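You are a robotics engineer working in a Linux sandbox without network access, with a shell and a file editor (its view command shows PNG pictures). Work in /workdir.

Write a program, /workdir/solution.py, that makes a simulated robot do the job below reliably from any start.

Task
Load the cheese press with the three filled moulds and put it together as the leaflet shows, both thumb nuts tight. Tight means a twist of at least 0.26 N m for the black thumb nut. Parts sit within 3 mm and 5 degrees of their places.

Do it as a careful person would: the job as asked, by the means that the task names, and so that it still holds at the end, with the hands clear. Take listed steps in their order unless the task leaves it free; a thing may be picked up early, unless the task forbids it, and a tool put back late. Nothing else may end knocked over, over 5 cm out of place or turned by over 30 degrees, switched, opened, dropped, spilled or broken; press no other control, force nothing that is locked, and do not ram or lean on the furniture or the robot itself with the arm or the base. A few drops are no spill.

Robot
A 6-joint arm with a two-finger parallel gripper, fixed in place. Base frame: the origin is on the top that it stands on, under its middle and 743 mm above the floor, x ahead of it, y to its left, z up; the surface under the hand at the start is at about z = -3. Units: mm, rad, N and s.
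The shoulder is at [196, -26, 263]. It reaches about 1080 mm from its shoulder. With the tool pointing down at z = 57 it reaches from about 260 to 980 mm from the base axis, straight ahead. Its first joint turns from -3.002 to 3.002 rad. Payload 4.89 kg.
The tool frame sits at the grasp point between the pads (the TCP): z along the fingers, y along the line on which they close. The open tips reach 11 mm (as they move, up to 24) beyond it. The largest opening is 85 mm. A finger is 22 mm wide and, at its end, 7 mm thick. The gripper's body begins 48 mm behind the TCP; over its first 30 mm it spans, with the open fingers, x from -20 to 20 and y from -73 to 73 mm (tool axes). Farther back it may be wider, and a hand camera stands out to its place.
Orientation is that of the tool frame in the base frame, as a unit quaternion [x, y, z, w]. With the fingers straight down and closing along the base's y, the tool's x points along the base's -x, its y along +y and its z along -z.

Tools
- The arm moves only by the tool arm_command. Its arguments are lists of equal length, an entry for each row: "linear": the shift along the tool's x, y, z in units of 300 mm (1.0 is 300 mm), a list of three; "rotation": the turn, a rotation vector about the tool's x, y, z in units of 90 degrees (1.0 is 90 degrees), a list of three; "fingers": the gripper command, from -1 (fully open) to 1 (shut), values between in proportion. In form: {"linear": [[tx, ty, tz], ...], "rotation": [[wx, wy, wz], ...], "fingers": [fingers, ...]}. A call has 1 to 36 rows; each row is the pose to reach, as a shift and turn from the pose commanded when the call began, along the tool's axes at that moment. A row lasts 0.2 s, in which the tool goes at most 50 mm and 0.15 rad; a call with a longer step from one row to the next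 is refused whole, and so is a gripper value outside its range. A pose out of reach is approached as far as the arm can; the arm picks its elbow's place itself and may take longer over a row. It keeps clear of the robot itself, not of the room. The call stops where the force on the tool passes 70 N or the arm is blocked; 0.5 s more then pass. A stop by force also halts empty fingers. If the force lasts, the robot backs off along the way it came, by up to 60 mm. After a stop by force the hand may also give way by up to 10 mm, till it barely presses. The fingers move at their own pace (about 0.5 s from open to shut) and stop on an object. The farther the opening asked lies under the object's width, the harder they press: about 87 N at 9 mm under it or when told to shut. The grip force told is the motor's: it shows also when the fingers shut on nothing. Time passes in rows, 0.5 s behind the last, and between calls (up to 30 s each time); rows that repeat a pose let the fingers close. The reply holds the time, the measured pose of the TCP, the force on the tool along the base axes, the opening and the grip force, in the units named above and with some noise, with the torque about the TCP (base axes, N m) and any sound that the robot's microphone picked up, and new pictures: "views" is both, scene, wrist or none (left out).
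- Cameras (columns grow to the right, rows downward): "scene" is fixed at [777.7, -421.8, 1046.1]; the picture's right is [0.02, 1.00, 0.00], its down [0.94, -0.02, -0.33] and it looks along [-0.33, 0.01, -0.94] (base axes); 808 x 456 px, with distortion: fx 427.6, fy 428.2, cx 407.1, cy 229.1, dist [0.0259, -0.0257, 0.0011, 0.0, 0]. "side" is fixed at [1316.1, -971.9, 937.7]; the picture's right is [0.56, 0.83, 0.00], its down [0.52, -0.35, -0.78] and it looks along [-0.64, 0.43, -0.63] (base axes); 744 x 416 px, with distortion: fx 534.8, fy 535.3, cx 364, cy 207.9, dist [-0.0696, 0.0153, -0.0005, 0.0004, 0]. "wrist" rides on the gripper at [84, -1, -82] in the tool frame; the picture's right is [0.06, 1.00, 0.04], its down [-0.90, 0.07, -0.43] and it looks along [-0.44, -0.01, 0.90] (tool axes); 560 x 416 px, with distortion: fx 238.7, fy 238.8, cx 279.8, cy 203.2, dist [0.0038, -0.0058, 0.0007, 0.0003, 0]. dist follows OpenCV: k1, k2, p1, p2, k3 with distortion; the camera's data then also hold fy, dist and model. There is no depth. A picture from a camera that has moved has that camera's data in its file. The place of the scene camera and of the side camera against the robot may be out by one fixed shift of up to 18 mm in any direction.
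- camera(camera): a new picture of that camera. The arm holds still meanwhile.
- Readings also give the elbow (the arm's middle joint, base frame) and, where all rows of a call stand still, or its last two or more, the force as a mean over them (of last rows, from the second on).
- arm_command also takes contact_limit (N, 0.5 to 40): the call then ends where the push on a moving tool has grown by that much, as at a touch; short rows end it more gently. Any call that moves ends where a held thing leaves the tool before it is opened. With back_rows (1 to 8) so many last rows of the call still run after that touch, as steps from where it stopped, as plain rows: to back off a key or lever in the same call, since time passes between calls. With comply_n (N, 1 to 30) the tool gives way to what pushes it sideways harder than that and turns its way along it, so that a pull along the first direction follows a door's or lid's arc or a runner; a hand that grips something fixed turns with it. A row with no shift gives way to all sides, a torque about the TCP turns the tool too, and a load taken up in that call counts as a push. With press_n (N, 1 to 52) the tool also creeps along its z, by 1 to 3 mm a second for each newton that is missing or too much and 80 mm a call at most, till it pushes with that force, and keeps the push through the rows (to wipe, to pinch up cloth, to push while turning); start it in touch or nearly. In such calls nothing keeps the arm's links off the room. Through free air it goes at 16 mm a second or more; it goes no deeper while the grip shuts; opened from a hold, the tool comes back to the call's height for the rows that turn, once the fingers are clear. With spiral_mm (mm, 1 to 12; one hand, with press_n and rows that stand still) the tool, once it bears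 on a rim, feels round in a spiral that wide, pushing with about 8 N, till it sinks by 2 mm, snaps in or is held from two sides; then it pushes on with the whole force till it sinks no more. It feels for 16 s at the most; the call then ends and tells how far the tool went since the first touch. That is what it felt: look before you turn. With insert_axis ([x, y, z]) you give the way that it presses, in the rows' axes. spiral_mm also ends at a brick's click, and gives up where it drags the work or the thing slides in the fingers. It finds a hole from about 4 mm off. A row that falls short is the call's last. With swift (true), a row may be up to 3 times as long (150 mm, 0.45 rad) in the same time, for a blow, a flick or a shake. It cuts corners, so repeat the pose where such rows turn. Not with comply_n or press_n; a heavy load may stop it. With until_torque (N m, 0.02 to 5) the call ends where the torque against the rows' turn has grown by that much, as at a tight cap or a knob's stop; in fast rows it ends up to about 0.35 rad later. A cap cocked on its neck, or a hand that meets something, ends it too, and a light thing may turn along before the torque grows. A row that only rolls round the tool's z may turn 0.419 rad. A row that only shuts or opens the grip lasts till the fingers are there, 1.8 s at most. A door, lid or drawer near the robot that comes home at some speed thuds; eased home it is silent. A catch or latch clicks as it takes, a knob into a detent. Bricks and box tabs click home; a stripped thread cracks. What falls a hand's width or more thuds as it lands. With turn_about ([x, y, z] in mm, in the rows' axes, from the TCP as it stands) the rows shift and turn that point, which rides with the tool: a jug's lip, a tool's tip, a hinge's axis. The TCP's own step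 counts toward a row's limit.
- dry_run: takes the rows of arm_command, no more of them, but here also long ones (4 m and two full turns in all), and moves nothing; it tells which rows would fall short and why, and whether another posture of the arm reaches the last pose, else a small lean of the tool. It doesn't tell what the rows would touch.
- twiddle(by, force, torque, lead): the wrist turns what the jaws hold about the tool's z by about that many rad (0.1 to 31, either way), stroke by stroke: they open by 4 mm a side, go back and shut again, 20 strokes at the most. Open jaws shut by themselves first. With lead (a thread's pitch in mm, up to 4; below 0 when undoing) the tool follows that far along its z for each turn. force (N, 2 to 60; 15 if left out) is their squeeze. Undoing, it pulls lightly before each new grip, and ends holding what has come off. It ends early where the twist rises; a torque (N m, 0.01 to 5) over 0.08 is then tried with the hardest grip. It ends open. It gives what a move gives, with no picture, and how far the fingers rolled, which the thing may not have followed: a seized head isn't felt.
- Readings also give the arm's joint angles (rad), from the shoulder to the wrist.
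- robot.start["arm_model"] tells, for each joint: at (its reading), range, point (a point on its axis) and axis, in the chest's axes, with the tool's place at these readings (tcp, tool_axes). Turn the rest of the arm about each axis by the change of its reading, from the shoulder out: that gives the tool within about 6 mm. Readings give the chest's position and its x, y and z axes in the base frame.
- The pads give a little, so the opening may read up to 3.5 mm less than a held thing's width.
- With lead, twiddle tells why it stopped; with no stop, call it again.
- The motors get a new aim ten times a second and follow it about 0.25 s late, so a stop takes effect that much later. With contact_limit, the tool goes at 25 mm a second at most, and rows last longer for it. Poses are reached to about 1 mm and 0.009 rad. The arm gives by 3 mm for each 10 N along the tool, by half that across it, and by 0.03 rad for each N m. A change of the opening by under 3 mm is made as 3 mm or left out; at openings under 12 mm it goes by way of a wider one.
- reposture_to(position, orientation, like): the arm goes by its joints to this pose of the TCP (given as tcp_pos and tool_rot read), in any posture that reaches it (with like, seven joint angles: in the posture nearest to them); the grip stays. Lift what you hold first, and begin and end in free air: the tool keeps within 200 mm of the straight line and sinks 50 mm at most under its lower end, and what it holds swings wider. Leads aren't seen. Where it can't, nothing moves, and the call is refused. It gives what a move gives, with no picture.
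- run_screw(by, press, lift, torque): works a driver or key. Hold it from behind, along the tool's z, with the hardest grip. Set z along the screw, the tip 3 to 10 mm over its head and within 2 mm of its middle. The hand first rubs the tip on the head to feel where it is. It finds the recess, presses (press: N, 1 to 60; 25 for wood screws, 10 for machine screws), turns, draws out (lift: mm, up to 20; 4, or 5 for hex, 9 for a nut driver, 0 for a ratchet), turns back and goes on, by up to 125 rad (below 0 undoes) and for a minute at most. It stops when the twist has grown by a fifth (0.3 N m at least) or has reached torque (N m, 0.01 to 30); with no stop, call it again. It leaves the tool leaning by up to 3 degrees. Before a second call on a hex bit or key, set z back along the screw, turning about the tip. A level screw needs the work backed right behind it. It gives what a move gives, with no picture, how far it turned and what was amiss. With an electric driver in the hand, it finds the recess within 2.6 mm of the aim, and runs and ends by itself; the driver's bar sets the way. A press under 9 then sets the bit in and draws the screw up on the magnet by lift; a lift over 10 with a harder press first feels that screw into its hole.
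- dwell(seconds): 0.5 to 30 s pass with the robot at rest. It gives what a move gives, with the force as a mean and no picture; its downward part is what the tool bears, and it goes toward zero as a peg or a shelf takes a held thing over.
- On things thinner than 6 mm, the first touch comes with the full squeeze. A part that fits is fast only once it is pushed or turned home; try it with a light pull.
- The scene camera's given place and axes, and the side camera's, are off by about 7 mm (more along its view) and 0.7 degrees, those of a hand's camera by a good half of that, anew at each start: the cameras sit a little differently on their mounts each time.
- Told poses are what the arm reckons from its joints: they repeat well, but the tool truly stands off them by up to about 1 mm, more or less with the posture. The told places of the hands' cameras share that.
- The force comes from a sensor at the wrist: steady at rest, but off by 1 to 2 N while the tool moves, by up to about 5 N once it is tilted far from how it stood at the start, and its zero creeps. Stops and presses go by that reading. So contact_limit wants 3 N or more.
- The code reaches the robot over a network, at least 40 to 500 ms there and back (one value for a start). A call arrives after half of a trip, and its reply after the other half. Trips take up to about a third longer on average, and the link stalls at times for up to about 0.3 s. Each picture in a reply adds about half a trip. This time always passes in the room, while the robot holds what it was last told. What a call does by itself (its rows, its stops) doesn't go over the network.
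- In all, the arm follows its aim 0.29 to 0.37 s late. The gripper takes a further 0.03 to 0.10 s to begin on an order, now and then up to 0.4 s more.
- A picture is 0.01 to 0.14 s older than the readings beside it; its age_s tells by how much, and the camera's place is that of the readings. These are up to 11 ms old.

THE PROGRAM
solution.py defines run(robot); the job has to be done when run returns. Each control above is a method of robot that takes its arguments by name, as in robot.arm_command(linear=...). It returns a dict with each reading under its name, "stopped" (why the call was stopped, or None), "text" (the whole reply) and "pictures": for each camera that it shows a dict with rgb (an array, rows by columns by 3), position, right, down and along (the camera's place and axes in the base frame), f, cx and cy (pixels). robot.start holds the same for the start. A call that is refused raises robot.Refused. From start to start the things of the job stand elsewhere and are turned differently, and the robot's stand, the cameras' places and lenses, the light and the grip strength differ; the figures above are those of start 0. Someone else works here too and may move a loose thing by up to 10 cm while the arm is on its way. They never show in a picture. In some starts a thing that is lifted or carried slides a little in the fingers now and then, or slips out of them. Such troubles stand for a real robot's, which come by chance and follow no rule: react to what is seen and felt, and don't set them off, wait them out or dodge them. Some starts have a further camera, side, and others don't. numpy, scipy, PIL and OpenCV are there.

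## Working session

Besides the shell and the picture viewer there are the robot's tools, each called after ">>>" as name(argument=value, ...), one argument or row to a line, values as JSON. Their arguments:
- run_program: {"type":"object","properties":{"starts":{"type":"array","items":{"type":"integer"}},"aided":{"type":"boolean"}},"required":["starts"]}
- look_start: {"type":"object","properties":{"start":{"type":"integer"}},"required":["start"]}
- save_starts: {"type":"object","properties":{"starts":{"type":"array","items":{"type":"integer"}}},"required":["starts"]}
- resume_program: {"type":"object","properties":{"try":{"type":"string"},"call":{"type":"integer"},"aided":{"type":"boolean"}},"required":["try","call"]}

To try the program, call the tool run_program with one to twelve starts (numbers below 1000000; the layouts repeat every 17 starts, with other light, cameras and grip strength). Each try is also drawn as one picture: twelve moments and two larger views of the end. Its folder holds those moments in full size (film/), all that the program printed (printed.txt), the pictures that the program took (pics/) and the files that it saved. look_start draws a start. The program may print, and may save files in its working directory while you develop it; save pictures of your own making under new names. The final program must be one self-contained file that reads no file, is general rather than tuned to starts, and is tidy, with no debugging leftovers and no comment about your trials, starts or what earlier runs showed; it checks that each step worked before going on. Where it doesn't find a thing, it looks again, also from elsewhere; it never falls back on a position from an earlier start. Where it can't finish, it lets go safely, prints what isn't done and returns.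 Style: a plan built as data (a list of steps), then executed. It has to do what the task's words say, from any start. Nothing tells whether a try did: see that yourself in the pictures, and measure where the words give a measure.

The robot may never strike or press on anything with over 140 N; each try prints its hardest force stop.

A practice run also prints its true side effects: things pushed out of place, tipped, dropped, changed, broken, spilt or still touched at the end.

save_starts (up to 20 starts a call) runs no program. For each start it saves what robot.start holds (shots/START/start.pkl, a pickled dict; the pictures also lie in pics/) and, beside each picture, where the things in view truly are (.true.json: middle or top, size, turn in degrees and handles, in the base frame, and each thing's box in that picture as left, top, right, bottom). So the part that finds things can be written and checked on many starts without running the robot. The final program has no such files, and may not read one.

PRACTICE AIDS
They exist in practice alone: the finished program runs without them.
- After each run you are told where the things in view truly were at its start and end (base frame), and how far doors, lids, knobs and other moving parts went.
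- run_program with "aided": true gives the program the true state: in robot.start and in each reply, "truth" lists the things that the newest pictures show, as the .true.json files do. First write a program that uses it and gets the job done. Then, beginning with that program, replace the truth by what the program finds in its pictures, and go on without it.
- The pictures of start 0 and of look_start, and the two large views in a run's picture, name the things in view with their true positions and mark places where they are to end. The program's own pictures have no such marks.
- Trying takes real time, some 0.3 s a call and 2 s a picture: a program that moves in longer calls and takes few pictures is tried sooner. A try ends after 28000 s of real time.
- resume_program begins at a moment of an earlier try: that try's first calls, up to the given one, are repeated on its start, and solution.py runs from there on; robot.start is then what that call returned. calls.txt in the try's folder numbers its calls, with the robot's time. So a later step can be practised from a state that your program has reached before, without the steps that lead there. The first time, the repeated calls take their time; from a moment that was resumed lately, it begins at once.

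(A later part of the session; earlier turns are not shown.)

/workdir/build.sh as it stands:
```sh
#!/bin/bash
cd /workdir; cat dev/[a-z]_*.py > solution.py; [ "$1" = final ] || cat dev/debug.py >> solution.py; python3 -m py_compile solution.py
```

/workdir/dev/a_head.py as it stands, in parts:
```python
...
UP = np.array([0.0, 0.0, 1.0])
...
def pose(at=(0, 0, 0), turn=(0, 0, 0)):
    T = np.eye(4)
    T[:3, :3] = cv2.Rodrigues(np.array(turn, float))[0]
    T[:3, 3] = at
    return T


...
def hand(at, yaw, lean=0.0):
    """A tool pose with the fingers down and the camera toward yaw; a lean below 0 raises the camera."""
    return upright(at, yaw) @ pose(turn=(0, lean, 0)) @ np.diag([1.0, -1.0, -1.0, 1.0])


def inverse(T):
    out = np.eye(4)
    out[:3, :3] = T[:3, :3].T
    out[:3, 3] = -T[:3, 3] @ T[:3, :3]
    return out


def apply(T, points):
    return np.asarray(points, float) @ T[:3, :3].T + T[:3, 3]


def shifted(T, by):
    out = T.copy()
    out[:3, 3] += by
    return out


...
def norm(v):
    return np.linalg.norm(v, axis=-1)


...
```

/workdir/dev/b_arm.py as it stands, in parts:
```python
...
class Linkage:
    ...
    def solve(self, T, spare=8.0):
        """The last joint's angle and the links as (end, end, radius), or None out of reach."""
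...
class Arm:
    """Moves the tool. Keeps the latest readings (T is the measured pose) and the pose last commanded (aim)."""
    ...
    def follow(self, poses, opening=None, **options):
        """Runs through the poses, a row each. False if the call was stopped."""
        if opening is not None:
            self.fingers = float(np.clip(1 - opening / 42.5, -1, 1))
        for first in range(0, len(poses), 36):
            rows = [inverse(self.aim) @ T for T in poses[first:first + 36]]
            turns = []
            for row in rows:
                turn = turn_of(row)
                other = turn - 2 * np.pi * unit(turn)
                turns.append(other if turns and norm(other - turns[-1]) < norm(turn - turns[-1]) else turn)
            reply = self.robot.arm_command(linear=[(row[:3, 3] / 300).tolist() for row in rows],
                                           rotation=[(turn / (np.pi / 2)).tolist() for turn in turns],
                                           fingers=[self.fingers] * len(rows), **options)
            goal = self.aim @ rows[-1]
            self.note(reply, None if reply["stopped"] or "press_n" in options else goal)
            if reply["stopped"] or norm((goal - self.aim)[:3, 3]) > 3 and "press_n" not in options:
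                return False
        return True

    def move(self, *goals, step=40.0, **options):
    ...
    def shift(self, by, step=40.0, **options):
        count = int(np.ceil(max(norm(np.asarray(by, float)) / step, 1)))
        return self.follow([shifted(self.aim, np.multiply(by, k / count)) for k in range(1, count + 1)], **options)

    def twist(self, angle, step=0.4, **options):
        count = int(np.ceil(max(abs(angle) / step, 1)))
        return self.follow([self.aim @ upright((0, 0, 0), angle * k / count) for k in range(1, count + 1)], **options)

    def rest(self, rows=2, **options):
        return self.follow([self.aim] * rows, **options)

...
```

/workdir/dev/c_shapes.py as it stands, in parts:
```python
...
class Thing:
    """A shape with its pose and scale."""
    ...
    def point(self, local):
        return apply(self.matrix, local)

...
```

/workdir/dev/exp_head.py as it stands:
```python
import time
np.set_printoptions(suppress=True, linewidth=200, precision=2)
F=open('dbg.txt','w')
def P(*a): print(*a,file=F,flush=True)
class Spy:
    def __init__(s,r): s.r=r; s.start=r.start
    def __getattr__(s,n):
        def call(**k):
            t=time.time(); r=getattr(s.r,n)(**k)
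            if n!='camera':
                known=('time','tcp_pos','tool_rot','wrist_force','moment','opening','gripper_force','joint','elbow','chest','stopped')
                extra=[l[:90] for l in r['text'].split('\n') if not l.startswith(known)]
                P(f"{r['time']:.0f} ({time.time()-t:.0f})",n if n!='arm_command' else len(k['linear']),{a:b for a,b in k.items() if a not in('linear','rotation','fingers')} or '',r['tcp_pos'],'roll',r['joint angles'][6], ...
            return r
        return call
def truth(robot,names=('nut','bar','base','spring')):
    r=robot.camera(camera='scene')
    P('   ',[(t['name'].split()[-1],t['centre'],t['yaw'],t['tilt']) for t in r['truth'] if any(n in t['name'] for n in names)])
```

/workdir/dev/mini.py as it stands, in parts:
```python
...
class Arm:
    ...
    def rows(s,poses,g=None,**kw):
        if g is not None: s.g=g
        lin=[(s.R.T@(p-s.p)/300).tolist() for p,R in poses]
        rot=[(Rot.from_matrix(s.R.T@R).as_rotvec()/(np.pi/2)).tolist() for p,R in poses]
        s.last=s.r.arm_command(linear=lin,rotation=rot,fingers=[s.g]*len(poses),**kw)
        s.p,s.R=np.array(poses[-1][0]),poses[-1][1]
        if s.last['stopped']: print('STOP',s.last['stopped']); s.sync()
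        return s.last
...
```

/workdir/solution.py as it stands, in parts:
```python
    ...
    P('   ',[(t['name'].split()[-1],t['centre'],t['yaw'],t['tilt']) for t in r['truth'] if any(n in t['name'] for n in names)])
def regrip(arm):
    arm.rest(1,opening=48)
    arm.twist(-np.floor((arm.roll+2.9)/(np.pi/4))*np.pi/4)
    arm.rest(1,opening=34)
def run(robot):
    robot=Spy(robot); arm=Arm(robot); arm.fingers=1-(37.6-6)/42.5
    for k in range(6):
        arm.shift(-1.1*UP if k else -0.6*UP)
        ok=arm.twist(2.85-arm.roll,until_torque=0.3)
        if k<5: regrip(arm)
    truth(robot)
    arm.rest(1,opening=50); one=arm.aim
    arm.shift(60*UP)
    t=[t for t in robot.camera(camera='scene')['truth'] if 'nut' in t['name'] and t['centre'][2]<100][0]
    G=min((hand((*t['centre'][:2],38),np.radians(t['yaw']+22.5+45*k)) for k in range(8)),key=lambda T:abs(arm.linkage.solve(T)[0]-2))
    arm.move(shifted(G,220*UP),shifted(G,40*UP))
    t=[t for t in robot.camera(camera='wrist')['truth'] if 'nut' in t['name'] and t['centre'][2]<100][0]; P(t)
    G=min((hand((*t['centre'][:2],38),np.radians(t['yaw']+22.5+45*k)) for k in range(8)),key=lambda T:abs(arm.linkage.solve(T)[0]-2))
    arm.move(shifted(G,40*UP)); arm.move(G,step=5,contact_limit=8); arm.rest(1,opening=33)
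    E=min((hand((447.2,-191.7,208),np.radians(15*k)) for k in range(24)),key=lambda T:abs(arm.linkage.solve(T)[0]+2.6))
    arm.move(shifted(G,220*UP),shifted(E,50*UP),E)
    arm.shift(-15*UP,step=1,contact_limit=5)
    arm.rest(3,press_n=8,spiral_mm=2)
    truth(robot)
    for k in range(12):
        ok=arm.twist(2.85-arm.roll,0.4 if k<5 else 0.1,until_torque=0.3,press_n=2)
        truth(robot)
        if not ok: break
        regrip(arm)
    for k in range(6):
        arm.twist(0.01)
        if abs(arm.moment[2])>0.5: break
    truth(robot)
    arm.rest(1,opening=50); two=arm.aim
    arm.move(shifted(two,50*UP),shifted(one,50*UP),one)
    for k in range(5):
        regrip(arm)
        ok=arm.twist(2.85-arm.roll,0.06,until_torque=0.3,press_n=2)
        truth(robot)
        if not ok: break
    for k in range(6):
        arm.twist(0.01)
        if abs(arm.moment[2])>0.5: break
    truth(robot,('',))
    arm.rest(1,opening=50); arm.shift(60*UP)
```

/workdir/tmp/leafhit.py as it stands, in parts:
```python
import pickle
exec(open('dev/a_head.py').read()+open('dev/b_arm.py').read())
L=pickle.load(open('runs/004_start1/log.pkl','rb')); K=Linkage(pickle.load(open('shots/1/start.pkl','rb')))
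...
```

```bash
cd /workdir && python3 - <<'E'
s=open('dev/b_arm.py').read()
s=s.replace("""            goal = self.aim @ rows[-1]
""","""            goal = self.aim @ pose(rows[-1][:3, 3], turns[-1])
""")
open('dev/b_arm.py','w').write(s)
s=open('solution.py').read()
s=s[s.index('def regrip'):]
s=s.replace("    arm.move(shifted(G,220*UP),shifted(E,50*UP),E)","    assert arm.move(shifted(G,220*UP),shifted(E,50*UP),E)")
s=s.replace("    arm.shift(-15*UP,step=1,contact_limit=5)","    assert not arm.shift(-15*UP,step=1,contact_limit=5)")
s=s.replace("    arm.rest(1,opening=34)\n","    arm.rest(1,opening=34); assert arm.opening>36\n")
s=s.replace("ok=arm.twist(2.85-arm.roll,0.4 if k<5 else 0.1,until_torque=0.3,press_n=2)","arm.shift(-1.1*UP*(k>0)); ok=arm.twist(2.85-arm.roll,0.4 if k<6 else 0.1,until_torque=0.3)")
s=s.replace("ok=arm.twist(2.85-arm.roll,0.06,until_torque=0.3,press_n=2)","arm.shift(-1.0*UP); ok=arm.twist(2.85-arm.roll,0.1,until_torque=0.3)")
open('tmp/exp2.py','w').write(s)
E
cat dev/a_head.py dev/b_arm.py dev/exp_head.py tmp/exp2.py > solution.py
```

```text
(no output)
```

>>> resume_program(
  try="008_start3",
  call=343,
  aided=true,
)

```text
start 3: the program ran to its end; ended at 860 s after 126 calls; force stops 0; side effects: none; picture: runs/012_start3/film.png
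truly, at the start (base frame, mm): cheese press base middle [524.0, -297.0, 87.0], turned -54.0 degrees; filled cheese mould middle [201.0, -513.0, 35.0], turned 161.0 degrees; blue follower middle [204.0, -577.0, 23.0], turned 73.0 degrees; filled cheese mould middle [275.0, -496.0, 35.0], turned 76.0 degrees; blue follower middle [295.0, -640.0, 19.0], turned -102.0 degrees; filled cheese mould middle [302.0, -392.0, 35.0], turned 28.0 degrees; blue follower middle [430.0, -517.0, 19.0], turned 59.0 degrees; wooden press bar middle [705.0, -123.0, 26.0], turned -50.0 degrees; steel top bar middle [756.0, -81.0, 21.0], turned -50.0 degrees; white drip block middle [643.0, -160.0, 17.0], turned -50.0 degrees; red spring middle [758.0, 175.0, 16.0], turned -145.0 degrees; red spring middle [856.0, -57.0, 24.0], turned 158.0 degrees; black thumb nut middle [718.0, 36.0, 21.0], turned -171.0 degrees; black thumb nut middle [862.0, -129.0, 21.0], turned -120.0 degrees; steel curd tray middle [267.0, -486.0, 4.0], turned 38.0 degrees; cheese press leaflet middle [395.0, -4.0, 122.0], turned 52.0 degrees
truly, at the end (base frame, mm): cheese press base middle [523.0, -297.0, 87.0], turned -53.0 degrees; filled cheese mould middle [479.0, -238.0, 50.0], turned 20.0 degrees; blue follower middle [479.0, -239.0, 85.0], turned -19.0 degrees; filled cheese mould middle [566.0, -354.0, 50.0], turned -73.0 degrees; blue follower middle [567.0, -354.0, 85.0], turned -65.0 degrees; filled cheese mould middle [523.0, -296.0, 50.0], turned 56.0 degrees; blue follower middle [523.0, -297.0, 85.0], turned 76.0 degrees; wooden press bar middle [524.0, -298.0, 114.0], turned -53.0 degrees; steel top bar middle [523.0, -298.0, 160.0], turned -53.0 degrees; white drip block middle [523.0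, -296.0, 19.0], turned -53.0 degrees; red spring middle [603.0, -402.0, 140.0], turned 162.0 degrees; red spring middle [445.0, -193.0, 140.0], turned 125.0 degrees; black thumb nut middle [602.0, -401.0, 178.0], turned -178.0 degrees; black thumb nut middle [445.0, -192.0, 177.0], turned 111.0 degrees; press parts board middle [723.0, -99.0, 10.0], turned 39.0 degrees; steel curd tray middle [267.0, -487.0, 4.0], turned 38.0 degrees
```

```bash
cd /workdir && cat $(ls -d runs/* | tail -1)/dbg.txt | sed -n '/name/,$p' | grep -v ' o 4[78]\.' | grep -v ') 1  .*roll -2' | sed -e "s/\.0,/,/g; s/\.0\]/]/g; s/\['mean force.*//; s/'//g" | cut -c1-260
```

```text
{name: black thumb nut, centre: [863, -114, 21], size: [39, 39, 28], yaw: -121, tilt: 0, foot_top_z: [7, 35]}
658 (1) 2  [863, -113.8, 78.2] roll 2.197 F [0, -0.1, 0.2] M [0.05, -0.04, 0.01] o 50.4 0.1  
661 (2) 9 {contact_limit: 8} [862.8, -113.8, 38.2] roll 2.197 F [0.4, -0.2, 0.4] M [0.06, 0.03, 0.03] o 50.4 0.0  
662 (1) 1  [862.8, -113.8, 38.5] roll 2.197 F [0.3, -0.3, 0.5] M [0.06, 0, 0.02] o 38.4 42.2  
670 (9) 36  [460, -190, 256.7] roll -2.442 F [0.2, 0.1, 0.2] M [-0.01, 0, -0.01] o 38.4 42.2  
672 (2) 4  [447.1, -192.7, 206.9] roll -2.615 F [0.3, -0.2, 0.2] M [0.09, 0.01, 0.01] o 38.4 42.2  
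674 (5) 15 {contact_limit: 5} [447, -191.7, 206.3] roll -2.616 F [-2, 2.7, 1.2] M [0.02, 0.11, 0.03] o 38.4 42.0 STOP stopped in row 5: the force on the tool changed by as much as was asked; the commanded pose now lies on the ro 
679 (12) 3 {press_n: 8, spiral_mm: 2} [446.7, -191.3, 203.9] roll -2.609 F [-1.2, 1, 0.9] M [0.02, -0.09, 0.05] o 38.4 42.1 STOP stopped in row 3: it sank and bears again, or is held from two sides; the commanded pose is now the measured o 
    [(base, [524, -298, 87], -53, 0), (bar, [525, -298, 114], -54, 0), (bar, [524, -298, 160], -53, 0), (spring, [603, -403, 140], 162, 0), (spring, [448, -193, 140], 125, 0), (nut, [602, -403, 179], -143, 0), (nut, [446, -192, 186], 128, 0)]
684 (9) 14 {until_torque: 0.3} [446.3, -191.6, 202.9] roll 2.847 F [-2.3, -5.2, -2.9] M [0.22, 0.08, 0.03] o 38.4 42.2  
    [(base, [524, -297, 87], -53, 0), (bar, [525, -298, 114], -54, 0), (bar, [524, -298, 160], -53, 0), (spring, [603, -403, 140], 162, 0), (spring, [448, -193, 140], 125, 0), (nut, [602, -403, 179], -143, 0), (nut, [447, -192, 185], 175, 0)]
696 (12) 14 {until_torque: 0.3} [446.1, -191.9, 202.5] roll 2.854 F [-2.4, -2.9, 2.1] M [0.09, 0.13, 0.01] o 38.4 27.8  
    [(base, [524, -297, 87], -53, 0), (bar, [525, -298, 114], -54, 0), (bar, [524, -298, 160], -53, 0), (spring, [603, -403, 140], 162, 0), (spring, [448, -193, 140], 125, 0), (nut, [602, -403, 179], -143, 0), (nut, [446, -192, 184], -140, 0)]
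708 (11) 14 {until_torque: 0.3} [446.3, -191.9, 201.8] roll 2.85 F [-2.6, -2, 2.3] M [0.1, 0.08, 0.03] o 38.4 33.5  
    [(base, [524, -297, 87], -53, 0), (bar, [524, -298, 114], -54, 0), (bar, [524, -298, 160], -53, 0), (spring, [603, -403, 140], 162, 0), (spring, [448, -193, 140], 125, 0), (nut, [602, -402, 179], -143, 0), (nut, [446, -192, 183], -95, 0)]
720 (12) 14 {until_torque: 0.3} [446, -191.8, 200.6] roll 2.85 F [-2.9, -1.7, 1.8] M [0.19, 0.07, 0.05] o 38.4 32.7  
    [(base, [524, -297, 87], -53, 0), (bar, [524, -298, 114], -54, 0), (bar, [524, -298, 160], -53, 0), (spring, [603, -403, 140], 162, 0), (spring, [447, -193, 140], 125, 0), (nut, [602, -402, 179], -143, 0), (nut, [446, -192, 182], -50, 0)]
731 (12) 14 {until_torque: 0.3} [446.4, -192, 199.7] roll 2.848 F [-1.1, -4, 0.6] M [0.49, 0.03, 0.02] o 38.4 33.7  
    [(base, [524, -297, 87], -53, 0), (bar, [524, -298, 114], -54, 0), (bar, [524, -298, 160], -53, 0), (spring, [603, -403, 140], 162, 0), (spring, [447, -193, 140], 125, 0), (nut, [602, -402, 179], -143, 0), (nut, [446, -192, 181], -5, 0)]
742 (12) 14 {until_torque: 0.3} [445.4, -191.8, 198.4] roll 2.852 F [-8.1, -1.8, 1.4] M [0.23, -0.02, 0.03] o 38.4 33.2  
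    [(base, [524, -297, 87], -53, 0), (bar, [524, -298, 114], -53, 0), (bar, [524, -298, 160], -53, 0), (spring, [603, -403, 140], 162, 0), (spring, [446, -193, 140], 125, 0), (nut, [602, -402, 179], -143, 0), (nut, [446, -193, 179], 41, 0)]
758 (25) 36 {until_torque: 0.3} [446.4, -192, 197.2] roll 0.951 F [-3.2, -3.3, 0.8] M [0.05, -0.04, 0.02] o 38.4 33.2  
763 (14) 19 {until_torque: 0.3} [446.3, -191.5, 197.1] roll 2.845 F [-2.6, -3.2, 1.2] M [0.23, 0.11, 0.02] o 38.4 33.3  
    [(base, [524, -297, 87], -53, 0), (bar, [524, -297, 114], -54, 0), (bar, [524, -297, 160], -54, 0), (spring, [603, -403, 140], 162, 0), (spring, [447, -192, 140], 125, 0), (nut, [602, -402, 179], -143, 0), (nut, [446, -192, 178], 88, 0)]
779 (26) 36 {until_torque: 0.3} [446.5, -192.1, 196.8] roll 0.887 F [-3.9, -2, 3.3] M [0.07, -0.06, 0.02] o 38.4 33.3  
784 (17) 20 {until_torque: 0.3} [445.9, -191.3, 196.4] roll 2.848 F [-5.3, -1, 1.6] M [0.37, 0.09, 0.1] o 38.4 33.5  
    [(base, [524, -297, 87], -53, 0), (bar, [524, -298, 115], -53, 0), (bar, [524, -298, 161], -53, 0), (spring, [603, -403, 142], 162, 0), (spring, [446, -193, 140], 125, 0), (nut, [602, -402, 179], -143, 0), (nut, [446, -192, 177], 134, 0)]
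795 (6) 36 {until_torque: 0.3} [445.4, -191.8, 196.6] roll -2.267 F [0.2, 0.9, 0.3] M [-0.02, 0.01, -0.07] o 38.4 33.2 STOP stopped in row 5: the torque grew by the amount asked; the commanded pose is now the measured one 
    [(base, [523, -297, 87], -53, 0), (bar, [523, -298, 115], -53, 0), (bar, [523, -298, 161], -53, 0), (spring, [603, -402, 142], 162, 0), (spring, [445, -193, 140], 125, 0), (nut, [602, -402, 179], -142, 0), (nut, [445, -192, 177], 114, 0)]
    [(base, [523, -297, 87], -53, 0), (bar, [523, -298, 115], -53, 0), (bar, [523, -298, 161], -53, 0), (spring, [603, -402, 142], 162, 0), (spring, [445, -193, 139], 125, 0), (nut, [602, -402, 179], -142, 0), (nut, [444, -192, 177], 111, 0)]
811 (4) 36  [590.8, -384.5, 248.3] roll 2.438 F [-0.5, 0, 0.1] M [0, -0.1, 0.01] o 50.4 0.0  
813 (1) 6  [603.8, -401.1, 197.9] roll 2.85 F [0.5, 0.1, 1] M [0.03, 0.05, 0] o 50.4 0.0  
830 (27) 36 {until_torque: 0.3} [602.8, -401.1, 197.7] roll 0.881 F [-3.9, 1.4, 2.6] M [0.03, 0.29, 0.16] o 38.4 29.0  
835 (17) 20 {until_torque: 0.3} [602.8, -401.6, 197.3] roll 2.84 F [-6.4, -0.3, 1] M [-0.05, -0.04, 0.24] o 38.4 28.1  
    [(base, [523, -297, 87], -53, 0), (bar, [523, -298, 114], -53, 0), (bar, [523, -298, 160], -53, 0), (spring, [602, -403, 141], 162, 0), (spring, [445, -193, 140], 125, 0), (nut, [602, -402, 178], -97, 0), (nut, [445, -192, 177], 111, 0)]
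850 (23) 36 {until_torque: 0.3} [602.7, -401, 196.6] roll -1.257 F [1, -1.4, 0.9] M [0.67, 0.41, -0.31] o 38.4 33.2 STOP stopped in row 16: the torque grew by the amount asked; the commanded pose is now the measured one 
    [(base, [523, -297, 87], -53, 0), (bar, [524, -298, 114], -53, 0), (bar, [523, -298, 160], -53, 0), (spring, [603, -402, 140], 162, 0), (spring, [445, -193, 140], 125, 0), (nut, [602, -401, 178], -176, 0), (nut, [445, -192, 177], 111, 0)]
851 (4) 1  [602.6, -401, 196.5] roll -1.267 F [2.2, -4.1, 0.9] M [0.49, 0.09, 0.05] o 38.4 32.9  
852 (4) 1  [602.6, -401, 196.5] roll -1.262 F [-0.2, -0.9, 0.6] M [-0.56, -0.53, 0.05] o 38.4 32.8  
854 (4) 1  [602.6, -400.9, 196.4] roll -1.248 F [0.4, -0.1, 0.4] M [-0.2, 0, 0.27] o 38.4 32.7  
854 (4) 1  [602.7, -400.9, 196.4] roll -1.234 F [-1.2, 2.6, 0.1] M [-0.56, -0.17, 0.24] o 38.4 32.8  
856 (4) 1  [602.6, -401, 196.4] roll -1.227 F [-2.2, 2, 0] M [-0.8, -0.41, 0.15] o 38.4 32.6  
857 (3) 1  [602.6, -400.9, 196.3] roll -1.22 F [-1.5, 2.6, 2.5] M [0.26, 0.33, 0.27] o 38.4 33.6  
    [(base, [523, -297, 87], -53, 0), (mould, [479, -238, 50], 20, 0), (follower, [479, -239, 85], -19, 0), (mould, [566, -354, 50], -73, 0), (follower, [567, -354, 85], -65, 0), (mould, [523, -296, 50], 56, 0), (follower, [523, -297, 85], 76, 0), (bar, [524, 
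859 (4) 1  [602.6, -400.9, 196.3] roll -1.216 F [-0.1, 0, 0.7] M [0.03, 0, 0] o 50.4 0.1  
860 (1) 2  [602.4, -400.6, 256.2] roll -1.208 F [-0.2, -0.2, -0.5] M [0.05, -0.04, 0.01] o 50.4 0.0  
```

```bash
cd /workdir && grep -E '^(79[3-9]|80[0-4]) ' runs/012_start3/dbg.txt | sed -e "s/\.0,/,/g; s/\.0\]/]/g; s/\['mean force.*//; s/'//g" | cut -c1-200; ls runs/012_start3 runs/012_start3/film
```

```text
795 (6) 36 {until_torque: 0.3} [445.4, -191.8, 196.6] roll -2.267 F [0.2, 0.9, 0.3] M [-0.02, 0.01, -0.07] o 38.4 33.2 STOP stopped in row 5: the torque grew by the amount asked; the commanded pose is
796 (3) 1  [445.5, -191.8, 196.6] roll -2.262 F [0.8, 0.5, 0.1] M [0.06, -0.01, 0.12] o 38.4 32.9  
797 (3) 1  [445.4, -191.8, 196.6] roll -2.255 F [0.9, -0.2, 0.4] M [0.1, -0.08, 0.13] o 38.4 34.1  
798 (3) 1  [445.4, -191.8, 196.6] roll -2.243 F [0.3, -0.1, 0.6] M [0.16, 0.13, 0.17] o 38.4 33.8  
799 (3) 1  [445.4, -191.8, 196.6] roll -2.236 F [-0.1, 0.7, 0.9] M [-0.14, 0.11, 0.14] o 38.4 33.3  
800 (3) 1  [445.4, -191.8, 196.6] roll -2.224 F [1.1, 0.2, 0.7] M [0.02, 0.39, 0.19] o 38.4 32.6  
801 (3) 1  [445.4, -191.8, 196.6] roll -2.211 F [1.2, 0.4, 0.8] M [-0.02, 0.38, 0.23] o 38.4 32.6  
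803 (2) 1  [445.1, -191.6, 196.4] roll -2.213 F [0.2, 0.1, 0.3] M [0, 0.01, -0.01] o 50.4 0.1  
runs/012_start3:
calls.txt
dbg.txt
film
film.png
pics
printed.txt
solution.py

runs/012_start3/film:
00_587s.png
01_649s.png
02_652s.png
03_684s.png
04_708s.png
05_720s.png
06_743s.png
07_763s.png
08_795s.png
09_836s.png
10_850s.png
11_860s.png
```

```bash
cd /workdir && tail -22 runs/012_start3/calls.txt; head -3 runs/012_start3/calls.txt
```

```text
448 814.6 s arm_command
449 818.3 s arm_command
450 819.6 s arm_command
451 820.6 s arm_command
452 829.9 s arm_command
453 835.2 s arm_command
454 835.5 s camera
455 837.3 s arm_command
456 841.0 s arm_command
457 842.2 s arm_command
458 843.2 s arm_command
459 849.9 s arm_command
460 850.1 s camera
461 851.3 s arm_command
462 852.4 s arm_command
463 853.5 s arm_command
464 854.5 s arm_command
465 855.8 s arm_command
466 856.9 s arm_command
467 857.1 s camera
468 858.9 s arm_command
469 860.2 s arm_command
1 1.4 s arm_command
2 1.6 s camera
3 6.0 s arm_command
```

```bash
cd /workdir && cat > tmp/exp3.py <<'E'
def run(robot):
    raw=robot; arm=Arm(raw); arm.fingers=1-34/42.5
    def st(tag):
        r=raw.camera(camera='scene')['truth']
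        g=lambda n:[t for t in r if n in t['name']]
        P(tag,arm.reply['time'],'roll',arm.roll,'M',arm.moment,'F',arm.force,'g',arm.reply['gripper_force'],'base',[(t['centre'][:2],t['yaw']) for t in g('base')],'nuts',[(t['centre'][2],t['yaw']) for t in g('nut')],[t['centre'][2] for t in g('spring')+g('bar')+g('follower')+g('mould')],arm.reply.get('heard',''))
        return g('base')[0]['yaw']
    for nut in (1,2):
        y0=st('start')
        for k in range(26):
            if arm.roll>2.5:
                arm.rest(1,opening=48); arm.twist(-5.3); arm.shift(-1*UP); arm.rest(1,opening=34)
            arm.twist(0.25,0.07)
            if abs(st(nut)-y0)>3: break
        arm.rest(1,opening=50); one=arm.aim
        if nut==1:
            t=min((t for t in raw.camera(camera='scene')['truth'] if 'nut' in t['name']),key=lambda t:t['centre'][0])
            two=shifted(one,np.r_[t['centre'][:2],196.3]-one[:3,3])
            assert arm.move(shifted(one,50*UP),shifted(two,50*UP),two)
            arm.twist(-2.7-arm.roll); arm.rest(1,opening=34)
    arm.shift(60*UP); st('end')
E
cat dev/a_head.py dev/b_arm.py dev/exp_head.py tmp/exp3.py > solution.py
```

```text
(no output)
```

>>> resume_program(
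  try="012_start3",
  call=467,
  aided=true,
)

```text
start 3: the program ran to its end; ended at 993 s after 122 calls; force stops 0; side effects: none; picture: runs/013_start3/film.png
truly, at the start (base frame, mm): cheese press base middle [524.0, -297.0, 87.0], turned -54.0 degrees; filled cheese mould middle [201.0, -513.0, 35.0], turned 161.0 degrees; blue follower middle [204.0, -577.0, 23.0], turned 73.0 degrees; filled cheese mould middle [275.0, -496.0, 35.0], turned 76.0 degrees; blue follower middle [295.0, -640.0, 19.0], turned -102.0 degrees; filled cheese mould middle [302.0, -392.0, 35.0], turned 28.0 degrees; blue follower middle [430.0, -517.0, 19.0], turned 59.0 degrees; wooden press bar middle [705.0, -123.0, 26.0], turned -50.0 degrees; steel top bar middle [756.0, -81.0, 21.0], turned -50.0 degrees; white drip block middle [643.0, -160.0, 17.0], turned -50.0 degrees; red spring middle [758.0, 175.0, 16.0], turned -145.0 degrees; red spring middle [856.0, -57.0, 24.0], turned 158.0 degrees; black thumb nut middle [718.0, 36.0, 21.0], turned -171.0 degrees; black thumb nut middle [862.0, -129.0, 21.0], turned -120.0 degrees; steel curd tray middle [267.0, -486.0, 4.0], turned 38.0 degrees; cheese press leaflet middle [395.0, -4.0, 122.0], turned 52.0 degrees
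truly, at the end (base frame, mm): cheese press base middle [524.0, -298.0, 87.0], turned -54.0 degrees; filled cheese mould middle [480.0, -238.0, 50.0], turned 19.0 degrees; blue follower middle [481.0, -238.0, 85.0], turned -20.0 degrees; filled cheese mould middle [566.0, -356.0, 50.0], turned -74.0 degrees; blue follower middle [566.0, -355.0, 85.0], turned -66.0 degrees; filled cheese mould middle [523.0, -297.0, 50.0], turned 55.0 degrees; blue follower middle [523.0, -298.0, 85.0], turned 76.0 degrees; wooden press bar middle [524.0, -297.0, 114.0], turned -54.0 degrees; steel top bar middle [524.0, -297.0, 160.0], turned -54.0 degrees; white drip block middle [524.0, -297.0, 19.0], turned -54.0 degrees; red spring middle [602.0, -403.0, 140.0], turned 161.0 degrees; red spring middle [448.0, -192.0, 140.0], turned 124.0 degrees; black thumb nut middle [601.0, -403.0, 178.0], turned -155.0 degrees; black thumb nut middle [803.0, -95.0, 21.0], turned -39.0 degrees; press parts board middle [723.0, -99.0, 10.0], turned 39.0 degrees; steel curd tray middle [267.0, -487.0, 4.0], turned 38.0 degrees
```

```bash
cd /workdir && cat $(ls -d runs/* | tail -1)/dbg.txt | sed -e "s/\.0,/,/g; s/\.0\]/]/g; s/\.0)/)/g; s/'//g; s/  */ /g; s/F \[[^]]*\]//; s/, /,/g" | cut -c1-200
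```

```text
start 856.1 roll 1.222 M [-0.01 -0.01 -0.01]  g 0.1 base [([525,-297],-54)] nuts [(179,-143),(21,-39)] [140,140,114,160,85,85,85,50,50,50] 
1 858.2 roll 1.475 M [ 0.01 -0.11 0.02]  g 0.0 base [([525,-297],-54)] nuts [(179,-143),(21,-39)] [140,140,114,160,85,85,85,50,50,50] 
1 860.3 roll 1.724 M [ 0.06 -0.04 0.01]  g 0.0 base [([525,-297],-54)] nuts [(179,-143),(21,-39)] [140,140,114,160,85,85,85,50,50,50] 
1 862.3 roll 1.972 M [ 0.12 -0.11 0.02]  g 0.0 base [([525,-297],-54)] nuts [(179,-143),(21,-39)] [140,140,114,160,85,85,85,50,50,50] 
1 864.4 roll 2.222 M [ 0.01 -0.02 0. ]  g 0.2 base [([525,-297],-54)] nuts [(179,-143),(21,-39)] [140,140,114,160,85,85,85,50,50,50] 
1 866.5 roll 2.473 M [ 0.04 -0.05 0.01]  g 0.2 base [([525,-297],-54)] nuts [(179,-143),(21,-39)] [140,140,114,160,85,85,85,50,50,50] 
1 868.6 roll 2.721 M [ 0.08 -0.08 0.01]  g 0.0 base [([525,-297],-54)] nuts [(179,-143),(21,-39)] [140,140,114,160,85,85,85,50,50,50] 
1 878.0 roll -2.33 M [ 0.09 -0.11 0.02]  g 0.1 base [([525,-297],-54)] nuts [(179,-143),(21,-39)] [140,140,114,160,85,85,85,50,50,50] 
1 880.1 roll -2.077 M [ 0.08 -0.07 0.01]  g 0.0 base [([525,-297],-54)] nuts [(179,-143),(21,-39)] [140,140,114,160,85,85,85,50,50,50] 
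1 882.2 roll -1.824 M [ 0.01 -0.04 0. ]  g 0.1 base [([525,-297],-54)] nuts [(179,-143),(21,-39)] [140,140,114,160,85,85,85,50,50,50] 
1 884.2 roll -1.576 M [ 0.04 -0.12 -0.03]  g 0.1 base [([525,-297],-54)] nuts [(179,-143),(21,-39)] [140,140,114,160,85,85,85,50,50,50] 
1 886.3 roll -1.33 M [ 0.03 -0.07 0.01]  g 0.0 base [([525,-297],-54)] nuts [(179,-143),(21,-39)] [140,140,114,160,85,85,85,50,50,50] 
1 888.3 roll -1.075 M [-0.02 -0.05 -0.01]  g 0.1 base [([525,-297],-54)] nuts [(179,-143),(21,-39)] [140,140,114,160,85,85,85,50,50,50] 
1 890.3 roll -0.826 M [ 0.05 -0.07 0.01]  g 0.2 base [([525,-297],-54)] nuts [(179,-143),(21,-39)] [140,140,114,160,85,85,85,50,50,50] 
1 892.4 roll -0.578 M [ 0.02 -0.14 0.01]  g 0.1 base [([525,-297],-54)] nuts [(179,-143),(21,-39)] [140,140,114,160,85,85,85,50,50,50] 
1 894.6 roll -0.328 M [ 0.05 -0.02 0.01]  g 0.1 base [([525,-297],-54)] nuts [(179,-143),(21,-39)] [140,140,114,160,85,85,85,50,50,50] 
1 896.7 roll -0.077 M [-0.04 -0.15 -0.01]  g 0.0 base [([525,-297],-54)] nuts [(179,-143),(21,-39)] [140,140,114,160,85,85,85,50,50,50] 
1 898.8 roll 0.175 M [ 0.06 -0.08 -0.01]  g 0.1 base [([525,-297],-54)] nuts [(179,-143),(21,-39)] [140,140,114,160,85,85,85,50,50,50] 
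1 900.9 roll 0.421 M [0.05 0.02 0. ]  g 0.1 base [([525,-297],-54)] nuts [(179,-143),(21,-39)] [140,140,114,160,85,85,85,50,50,50] 
1 902.9 roll 0.672 M [-0.06 -0.13 0.01]  g 0.0 base [([525,-297],-54)] nuts [(179,-143),(21,-39)] [140,140,114,160,85,85,85,50,50,50] 
1 905.0 roll 0.922 M [ 0.02 -0.07 -0.02]  g 0.0 base [([525,-297],-54)] nuts [(179,-143),(21,-39)] [140,140,114,160,85,85,85,50,50,50] 
1 907.1 roll 1.175 M [ 0.02 -0.08 -0.01]  g 0.1 base [([525,-297],-54)] nuts [(179,-143),(21,-39)] [140,140,114,160,85,85,85,50,50,50] 
1 909.1 roll 1.421 M [ 0.01 -0.07 0.01]  g 0.3 base [([525,-297],-54)] nuts [(179,-143),(21,-39)] [140,140,114,160,85,85,85,50,50,50] 
1 911.2 roll 1.676 M [-0.05 -0.07 -0.01]  g 0.2 base [([525,-297],-54)] nuts [(179,-143),(21,-39)] [140,140,114,160,85,85,85,50,50,50] 
1 913.2 roll 1.922 M [ 0.01 -0.02 -0.02]  g 0.2 base [([525,-297],-54)] nuts [(179,-143),(21,-39)] [140,140,114,160,85,85,85,50,50,50] 
1 915.3 roll 2.173 M [ 0.06 -0.01 -0.01]  g 0.2 base [([525,-297],-54)] nuts [(179,-143),(21,-39)] [140,140,114,160,85,85,85,50,50,50] 
1 917.3 roll 2.424 M [ 0.06 -0.02 0.01]  g 0.1 base [([525,-297],-54)] nuts [(179,-143),(21,-39)] [140,140,114,160,85,85,85,50,50,50] 
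start 927.8 roll -2.702 M [-0.08 -0.29 -0.01]  g 33.3 base [([524,-297],-54)] nuts [(179,-143),(21,-39)] [140,140,114,160,85,85,85,50,50,50] 
2 929.8 roll -2.454 M [ 0.04 -0.37 0.04]  g 33.7 base [([524,-297],-54)] nuts [(179,-157),(21,-39)] [140,140,114,160,85,85,85,50,50,50] 
2 931.9 roll -2.201 M [-0.12 -0.28 0.03]  g 33.8 base [([524,-297],-54)] nuts [(179,-172),(21,-39)] [140,140,114,160,85,85,85,50,50,50] 
2 934.0 roll -1.951 M [-0.2 -0.68 0.02]  g 33.8 base [([524,-297],-54)] nuts [(179,174),(21,-39)] [140,140,114,160,85,85,85,50,50,50] 
2 936.0 roll -1.702 M [-0.34 -0.45 0.02]  g 33.3 base [([524,-297],-54)] nuts [(179,160),(21,-39)] [140,140,114,160,85,85,85,50,50,50] 
2 938.1 roll -1.449 M [-0.64 -0.62 0.05]  g 33.3 base [([524,-297],-54)] nuts [(179,145),(21,-39)] [140,140,114,160,85,85,85,50,50,50] 
2 940.1 roll -1.199 M [-0.61 -0.29 0.06]  g 33.3 base [([524,-297],-54)] nuts [(179,131),(21,-39)] [140,140,114,160,85,85,85,50,50,50] 
2 942.3 roll -0.951 M [-0.76 -0.32 0.03]  g 34.0 base [([524,-297],-54)] nuts [(179,117),(21,-39)] [140,140,114,160,85,85,85,50,50,50] 
2 944.4 roll -0.696 M [-0.77 -0.03 0.05]  g 33.5 base [([524,-297],-54)] nuts [(179,102),(21,-39)] [140,140,114,160,85,85,85,50,50,50] 
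2 946.5 roll -0.443 M [-0.74 -0.03 0.04]  g 33.5 base [([524,-297],-54)] nuts [(179,88),(21,-39)] [140,140,114,160,85,85,85,50,50,50] 
2 948.5 roll -0.199 M [-0.63 0.21 0.05]  g 33.8 base [([524,-297],-54)] nuts [(179,74),(21,-39)] [140,140,114,160,85,85,85,50,50,50] 
2 950.6 roll 0.058 M [-0.37 0.41 0.06]  g 33.4 base [([524,-297],-54)] nuts [(179,59),(21,-39)] [140,140,114,160,85,85,85,50,50,50] 
2 952.7 roll 0.302 M [-0.33 0.49 0.02]  g 33.5 base [([524,-297],-54)] nuts [(179,45),(21,-39)] [140,140,114,160,85,85,85,50,50,50] 
2 954.7 roll 0.557 M [-0.19 0.63 0.04]  g 33.4 base [([524,-298],-54)] nuts [(179,31),(21,-39)] [140,140,114,160,85,85,85,50,50,50] 
2 956.8 roll 0.801 M [-0.09 0.59 0.05]  g 33.1 base [([524,-298],-54)] nuts [(178,17),(21,-39)] [140,140,114,160,85,85,85,50,50,50] 
2 958.8 roll 1.051 M [0.3 0.54 0.03]  g 33.2 base [([524,-298],-54)] nuts [(178,2),(21,-39)] [140,140,114,160,85,85,85,50,50,50] 
2 961.0 roll 1.302 M [0.32 0.57 0.01]  g 33.8 base [([524,-298],-54)] nuts [(178,-12),(21,-39)] [140,140,114,160,85,85,85,50,50,50] 
2 963.0 roll 1.545 M [0.44 0.37 0.04]  g 33.7 base [([524,-298],-54)] nuts [(178,-26),(21,-39)] [140,140,114,160,85,85,85,50,50,50] 
2 965.1 roll 1.798 M [0.46 0.38 0.01]  g 33.8 base [([524,-298],-54)] nuts [(178,-41),(21,-39)] [140,140,114,160,85,85,85,50,50,50] 
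2 967.3 roll 2.042 M [ 0.48 -0.01 0.04]  g 33.4 base [([524,-298],-54)] nuts [(178,-55),(21,-39)] [140,140,114,160,85,85,85,50,50,50] 
2 969.4 roll 2.293 M [ 0.6 -0.09 0.05]  g 34.2 base [([524,-298],-54)] nuts [(178,-69),(21,-39)] [140,140,114,160,85,85,85,50,50,50] 
2 971.4 roll 2.539 M [ 0.65 -0.31 0.02]  g 34.0 base [([524,-298],-54)] nuts [(178,-83),(21,-39)] [140,140,114,160,85,85,85,50,50,50] 
2 981.3 roll -2.503 M [0.03 0. 0.05]  g 23.4 base [([524,-298],-54)] nuts [(178,-98),(21,-39)] [140,140,114,160,85,85,85,50,50,50] 
2 983.4 roll -2.255 M [-0.01 -0.07 0.05]  g 23.5 base [([524,-298],-54)] nuts [(178,-112),(21,-39)] [140,140,114,160,85,85,85,50,50,50] 
2 985.4 roll -2.004 M [ 0.13 -0.05 0. ]  g 23.5 base [([524,-298],-54)] nuts [(178,-126),(21,-39)] [140,140,114,160,85,85,85,50,50,50] 
2 987.4 roll -1.751 M [0.05 0.01 0.06]  g 23.2 base [([524,-298],-54)] nuts [(178,-141),(21,-39)] [140,140,114,160,85,85,85,50,50,50] 
2 989.5 roll -1.501 M [0.11 0.03 0.04]  g 22.9 base [([524,-298],-54)] nuts [(178,-155),(21,-39)] [140,140,114,160,85,85,85,50,50,50] 
end 992.8 roll -1.501 M [ 0.04 -0.05 -0.02]  g 0.0 base [([524,-298],-54)] nuts [(178,-155),(21,-39)] [140,140,114,160,85,85,85,50,50,50] 
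```

```bash
cd /workdir && python3 - <<'E'
s=open('tmp/exp2.py').read()
s=s[:s.index("    for k in range(12):")]
s=s.replace("for k in range(6):","for k in range(7):").replace("if k<5: regrip","if k<6: regrip")
s=s.replace("robot=Spy(robot); ","")
s+='''    for k in range(7):
        arm.shift(-1.1*UP*(k>0)); arm.twist(2.85-arm.roll)
        if k<6: regrip(arm)
    arm.rest(1,opening=50)
    def st(tag):
        r=robot.camera(camera='scene')['truth']
        g=lambda n:[t for t in r if n in t['name']]
        P(tag,arm.reply['time'],'roll',arm.roll,'g',arm.reply['gripper_force'],'base',[(t['centre'][:2],t['yaw']) for t in g('base')],'nuts',[(t['centre'][2],t['yaw']) for t in g('nut')],[t['centre'][2] for t in g('spring')+g('bar')+g('follower')+g('mould')],arm.reply.get('heard',''))
        return g('base')[0]['yaw'],sorted((t['centre'] for t in g('nut')),reverse=True)
    for rnd in range(3):
      for nut in (0,1):
        y0,N=st('start')
        G=min((hand((*N[nut][:2],N[nut][2]+19),np.radians(10*k)) for k in range(36)),key=lambda T:abs(arm.linkage.solve(T)[0]+2.7))
        assert arm.move(shifted(arm.aim,50*UP),shifted(G,50*UP),G)
        arm.rest(1,opening=32); assert arm.opening>36
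        for j in range(3):
            M=[]
            for k in range(5):
                arm.twist(0.3,0.1); M.append(arm.moment[2])
                if 'heard' in arm.reply: P(arm.reply['heard'])
            P('   M',np.array(M),arm.moment)
            if abs(st(nut)[0]-y0)>4: break
        arm.rest(1,opening=50)
    arm.shift(60*UP); st('end')
'''
s=s.replace("arm.twist(0.3,0.1); M.append(arm.moment[2])","arm.twist(0.3,0.1); M.append(arm.moment[2])\n                if M[-1]>0.85: break")
s=s.replace("if abs(st(nut)[0]-y0)>4: break","if abs(st(nut)[0]-y0)>4 or M[-1]>0.85: break")
open('tmp/exp4.py','w').write(s)
E
cat dev/a_head.py dev/b_arm.py dev/exp_head.py tmp/exp4.py > solution.py
```

```text
(no output)
```

>>> resume_program(
  try="008_start3",
  call=343,
  aided=true,
)

```text
start 3: the program crashed; ended at 875 s after 141 calls; force stops 0; side effects: press nut is still touched; picture: runs/014_start3/film.png
truly, at the start (base frame, mm): cheese press base middle [524.0, -297.0, 87.0], turned -54.0 degrees; filled cheese mould middle [201.0, -513.0, 35.0], turned 161.0 degrees; blue follower middle [204.0, -577.0, 23.0], turned 73.0 degrees; filled cheese mould middle [275.0, -496.0, 35.0], turned 76.0 degrees; blue follower middle [295.0, -640.0, 19.0], turned -102.0 degrees; filled cheese mould middle [302.0, -392.0, 35.0], turned 28.0 degrees; blue follower middle [430.0, -517.0, 19.0], turned 59.0 degrees; wooden press bar middle [705.0, -123.0, 26.0], turned -50.0 degrees; steel top bar middle [756.0, -81.0, 21.0], turned -50.0 degrees; white drip block middle [643.0, -160.0, 17.0], turned -50.0 degrees; red spring middle [758.0, 175.0, 16.0], turned -145.0 degrees; red spring middle [856.0, -57.0, 24.0], turned 158.0 degrees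; black thumb nut middle [718.0, 36.0, 21.0], turned -171.0 degrees; black thumb nut middle [862.0, -129.0, 21.0], turned -120.0 degrees; steel curd tray middle [267.0, -486.0, 4.0], turned 38.0 degrees; cheese press leaflet middle [395.0, -4.0, 122.0], turned 52.0 degrees
truly, at the end (base frame, mm): cheese press base middle [520.0, -293.0, 87.0], turned -55.0 degrees; filled cheese mould middle [478.0, -233.0, 50.0], turned 17.0 degrees; blue follower middle [478.0, -233.0, 85.0], turned -22.0 degrees; filled cheese mould middle [561.0, -353.0, 50.0], turned -75.0 degrees; blue follower middle [560.0, -352.0, 85.0], turned -67.0 degrees; filled cheese mould middle [519.0, -293.0, 50.0], turned 53.0 degrees; blue follower middle [520.0, -293.0, 85.0], turned 74.0 degrees; wooden press bar middle [520.0, -293.0, 114.0], turned -55.0 degrees; steel top bar middle [521.0, -292.0, 160.0], turned -55.0 degrees; white drip block middle [519.0, -293.0, 19.0], turned -55.0 degrees; red spring middle [596.0, -400.0, 140.0], turned 158.0 degrees; red spring middle [445.0, -185.0, 140.0], turned 121.0 degrees; black thumb nut middle [595.0, -401.0, 177.0], turned -28.0 degrees; black thumb nut middle [445.0, -186.0, 177.0], turned -165.0 degrees; steel curd tray middle [267.0, -487.0, 4.0], turned 38.0 degrees; press parts board middle [723.0, -100.0, 10.0], turned 39.0 degrees
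Traceback (most recent call last):
  File "solution.py", line 292, in run
    assert arm.move(shifted(arm.aim,50*UP),shifted(G,50*UP),G)
           ~~~~~~~~^^^^^^^^^^^^^^^^^^^^^^^^^^^^^^^^^^^^^^^^^^^
AssertionError
```

```bash
cd /workdir && cat $(ls -d runs/* | tail -1)/dbg.txt | sed -e "s/\.0,/,/g; s/\.0\]/]/g; s/\.0)/)/g; s/'//g; s/  */ /g; s/F \[[^]]*\]//; s/, /,/g" | cut -c1-200
```

```text
 [(base,[525,-297,87],-53,0),(bar,[525,-297,114],-53,0),(bar,[524,-296,160],-53,0),(spring,[603,-402,140],162,0),(spring,[448,-192,140],125,0),(nut,[602,-402,178],-98,0),(nut,[863,-114,21],-121,0)]
{name: black thumb nut,centre: [863,-114,21],size: [39,39,28],yaw: -121,tilt: 0,foot_top_z: [7,35]}
 [(base,[525,-296,87],-53,0),(bar,[526,-295,114],-53,0),(bar,[526,-295,160],-53,0),(spring,[604,-400,140],160,0),(spring,[447,-190,140],123,0),(nut,[604,-400,178],-97,0),(nut,[447,-191,186],125,0)]
start 771.6 roll 2.831 g 0.1 base [([525,-295],-53)] nuts [(178,-97),(178,91)] [140,140,114,160,85,85,85,50,50,50] 
 M [0.01 0.05 0.03 0.04 0.04] [-0.04 -0.02 0.04]
0 791.6 roll -1.257 g 51.2 base [([525,-295],-53)] nuts [(178,177),(178,91)] [140,140,114,160,85,85,85,50,50,50] 
 M [0.04 0.04 0.07 0.04 0.06] [0.1 0.02 0.06]
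0 799.6 roll 0.246 g 50.9 base [([525,-295],-53)] nuts [(177,91),(178,91)] [140,140,114,160,85,85,85,50,50,50] 
 M [0.05 0.05 0.03 0.05 0.04] [ 0.06 -0.09 0.04]
0 807.2 roll 1.745 g 50.7 base [([525,-295],-53)] nuts [(177,5),(178,91)] [139,141,114,160,85,85,85,50,50,50] 
start 809.0 roll 1.745 g 0.1 base [([525,-295],-53)] nuts [(177,5),(178,91)] [139,141,114,160,85,85,85,50,50,50] 
 M [0.01 0.05 0.04 0.05 0.05] [-0.16 -0.19 0.05]
1 827.3 roll -1.192 g 51.6 base [([525,-295],-53)] nuts [(177,5),(178,5)] [139,140,114,160,85,85,85,50,50,50] 
 M [0.09 0.12 0.11 0.19 0.17] [-0.48 0.15 0.17]
1 835.0 roll 0.305 g 50.3 base [([525,-295],-53)] nuts [(177,5),(178,-81)] [140,140,114,160,85,85,85,50,50,50] 
 M [0.22 0.23 0.21 0.31 0.85] [0.98 0.77 0.85]
1 843.6 roll 1.785 g 50.1 base [([524,-294],-54)] nuts [(177,4),(177,-164)] [140,140,114,160,85,85,85,50,50,50] 
start 846.5 roll 1.808 g 0.0 base [([523,-292],-54)] nuts [(177,4),(177,-164)] [140,140,114,160,85,85,85,50,50,50] 
 M [0.81 0.91] [-0.31 -0.49 0.91]
0 860.4 roll -2.182 g 50.1 base [([522,-293],-54)] nuts [(177,-27),(177,-165)] [140,140,114,160,85,85,85,50,50,50] 
start 862.5 roll -2.168 g 0.0 base [([520,-293],-55)] nuts [(177,-28),(177,-165)] [140,140,114,160,85,85,85,50,50,50] 
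 M [1.3] [ 0.08 -0.16 1.3 ]
1 868.8 roll -2.429 g 42.9 base [([520,-293],-55)] nuts [(177,-28),(177,-165)] [140,140,114,160,85,85,85,50,50,50] 
start 871.3 roll -2.424 g 0.2 base [([520,-293],-55)] nuts [(177,-28),(177,-165)] [140,140,114,160,85,85,85,50,50,50] 
```

```bash
cd /workdir && cat > tmp/heldtruth.py <<'E'
exec(open('dev/load.py').read())
np.set_printoptions(suppress=True,precision=1,linewidth=200)
K={k.name:k for k in (BASE,BLOCK,MOULD,FOLLOWER,WOOD,SPRING,STEEL,NUT)}
L=pickle.load(open(sys.argv[1]+'/log.pkl','rb'))
for i,r in enumerate(L):
    if r['held'] and r['tool'] is not None:
        n,T,s,_=r['held']; t=Thing(K[n],r['tool']@T,s); c=t.point((0,0,(26 if n=='thumb nut' else K[n].height)/2))
        tr=[u for u in r['truth'] if n.split()[0] in u['name'] or n.split()[-1] in u['name'] and 'bar' not in n]
        if not tr: continue
        u=min(tr,key=lambda u:norm(np.array(u['centre'])-c))
        print(i,r['n'],n,'true in tool',apply(inverse(r['tool']),u['centre']),'est',apply(inverse(r['tool']),c),'tilt',u['tilt'])
E
python3 tmp/heldtruth.py runs/008_start3
```

```text
15 34 drip block true in tool [20.2 -1.3  8.3] est [20.5  0.  12. ] tilt 1
16 36 drip block true in tool [20.9 -0.7  7.5] est [20.5  0.  12. ] tilt 1
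17 45 drip block true in tool [20.5 -0.3  8.1] est [20.5  0.  12. ] tilt 1
22 59 mould true in tool [-0.  -0.8 16.9] est [-0.1 -0.  19.7] tilt 1
23 61 mould true in tool [ 0.  -1.  16.9] est [-0.1 -0.  18.7] tilt 1
24 70 mould true in tool [ 0.4 -1.3 17. ] est [-0.1 -0.  18.7] tilt 1
29 85 mould true in tool [ 0.2 -1.  16.9] est [ 0.2  0.  20.6] tilt 0
30 88 mould true in tool [ 1.2  1.1 18.8] est [ 0.2  0.  20.6] tilt 0
31 97 mould true in tool [ 1.1  0.9 18.8] est [ 0.2  0.  20.6] tilt 0
36 111 mould true in tool [-0.2 -0.1 18.1] est [-0.  -0.  19.9] tilt 0
37 113 mould true in tool [-0.1 -0.9 18.4] est [-0.  -0.  19.9] tilt 0
38 115 mould true in tool [-0.3 -0.9 18.1] est [ 0.7 -0.2 16.7] tilt 1
39 123 mould true in tool [-0.3 -0.4 18.7] est [ 0.7 -0.2 16.7] tilt 1
44 140 follower true in tool [-1.1 -0.9 26.8] est [ 0.4 -0.  29.3] tilt 0
45 142 follower true in tool [-0.2 -0.4 27.2] est [ 0.4 -0.  29.3] tilt 1
46 152 follower true in tool [-0.4 -0.8 27.7] est [ 0.4 -0.  29.3] tilt 0
51 166 follower true in tool [ 0.7 -1.  26.9] est [ 0.3  0.  29.4] tilt 1
52 168 follower true in tool [ 1.  -1.1 26.6] est [ 0.3  0.  29.4] tilt 0
53 178 follower true in tool [ 0.6 -0.5 27.1] est [ 0.3  0.  29.4] tilt 0
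58 192 follower true in tool [ 0.5 -1.4 25.8] est [ 0.3 -0.  29.4] tilt 0
59 194 follower true in tool [-0.1  0.2 25.7] est [ 0.3 -0.  29.4] tilt 1
60 196 follower true in tool [ 0.3  0.3 26.5] est [ 3.6 -0.2 28.7] tilt 6
61 198 follower true in tool [-0.2  0.9 26.5] est [ 3.1 -0.3 29.7] tilt 6
62 208 follower true in tool [ 0.6  0.4 26. ] est [ 3.1 -0.3 29.7] tilt 6
67 222 wooden bar true in tool [-10.2  -0.7  14.8] est [-10.4   0.   16.3] tilt 1
68 224 wooden bar true in tool [-9.6 -1.4 14.9] est [-10.4   0.   17.2] tilt 1
69 234 wooden bar true in tool [-10.   -0.8  14. ] est [-10.4   0.   17.2] tilt 1
74 248 spring true in tool [ 1.6 -0.8 18.6] est [ 0.5 -0.  22. ] tilt 0
75 250 spring true in tool [ 1.1 -1.  19. ] est [ 0.5 -0.  22. ] tilt 0
76 260 spring true in tool [ 1.2 -0.7 18.5] est [ 0.5 -0.  22. ] tilt 0
81 274 spring true in tool [ 0.  -0.8 21.4] est [-0.2  0.  23.1] tilt 0
82 276 spring true in tool [ 0.2 -1.  21.4] est [-0.2  0.  23.1] tilt 0
83 286 spring true in tool [ 0.  -0.3 20.9] est [-0.2  0.  23.1] tilt 0
88 302 steel bar true in tool [-8.8 -0.4 14.7] est [-10.1   0.   17.2] tilt 1
89 304 steel bar true in tool [-8.  -0.7 14.3] est [-10.3   0.2  22.1] tilt 1
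90 306 steel bar true in tool [-8.4 -0.7 14.5] est [-10.2   0.7  21.9] tilt 1
91 316 steel bar true in tool [-7.9 -0.3 14.8] est [-10.2   0.7  21.9] tilt 1
96 334 thumb nut true in tool [ 0.9 -0.9 18.8] est [ 2.8 -0.  22.4] tilt 2
97 336 thumb nut true in tool [ 1.2 -0.4 19.2] est [ 1.4 -0.4 23.6] tilt 2
98 347 thumb nut true in tool [ 0.9  2.6 23.2] est [ 1.4 -0.4 23.6] tilt 0
103 365 thumb nut true in tool [ 0.7 -0.8 15. ] est [ 0.3 -0.  17.8] tilt 1
104 367 thumb nut true in tool [ 0.1  0.6 15. ] est [ 0.3 -0.  17.8] tilt 0
105 377 thumb nut true in tool [-10.  150.6 164.4] est [ 0.3 -0.  17.8] tilt 180
```

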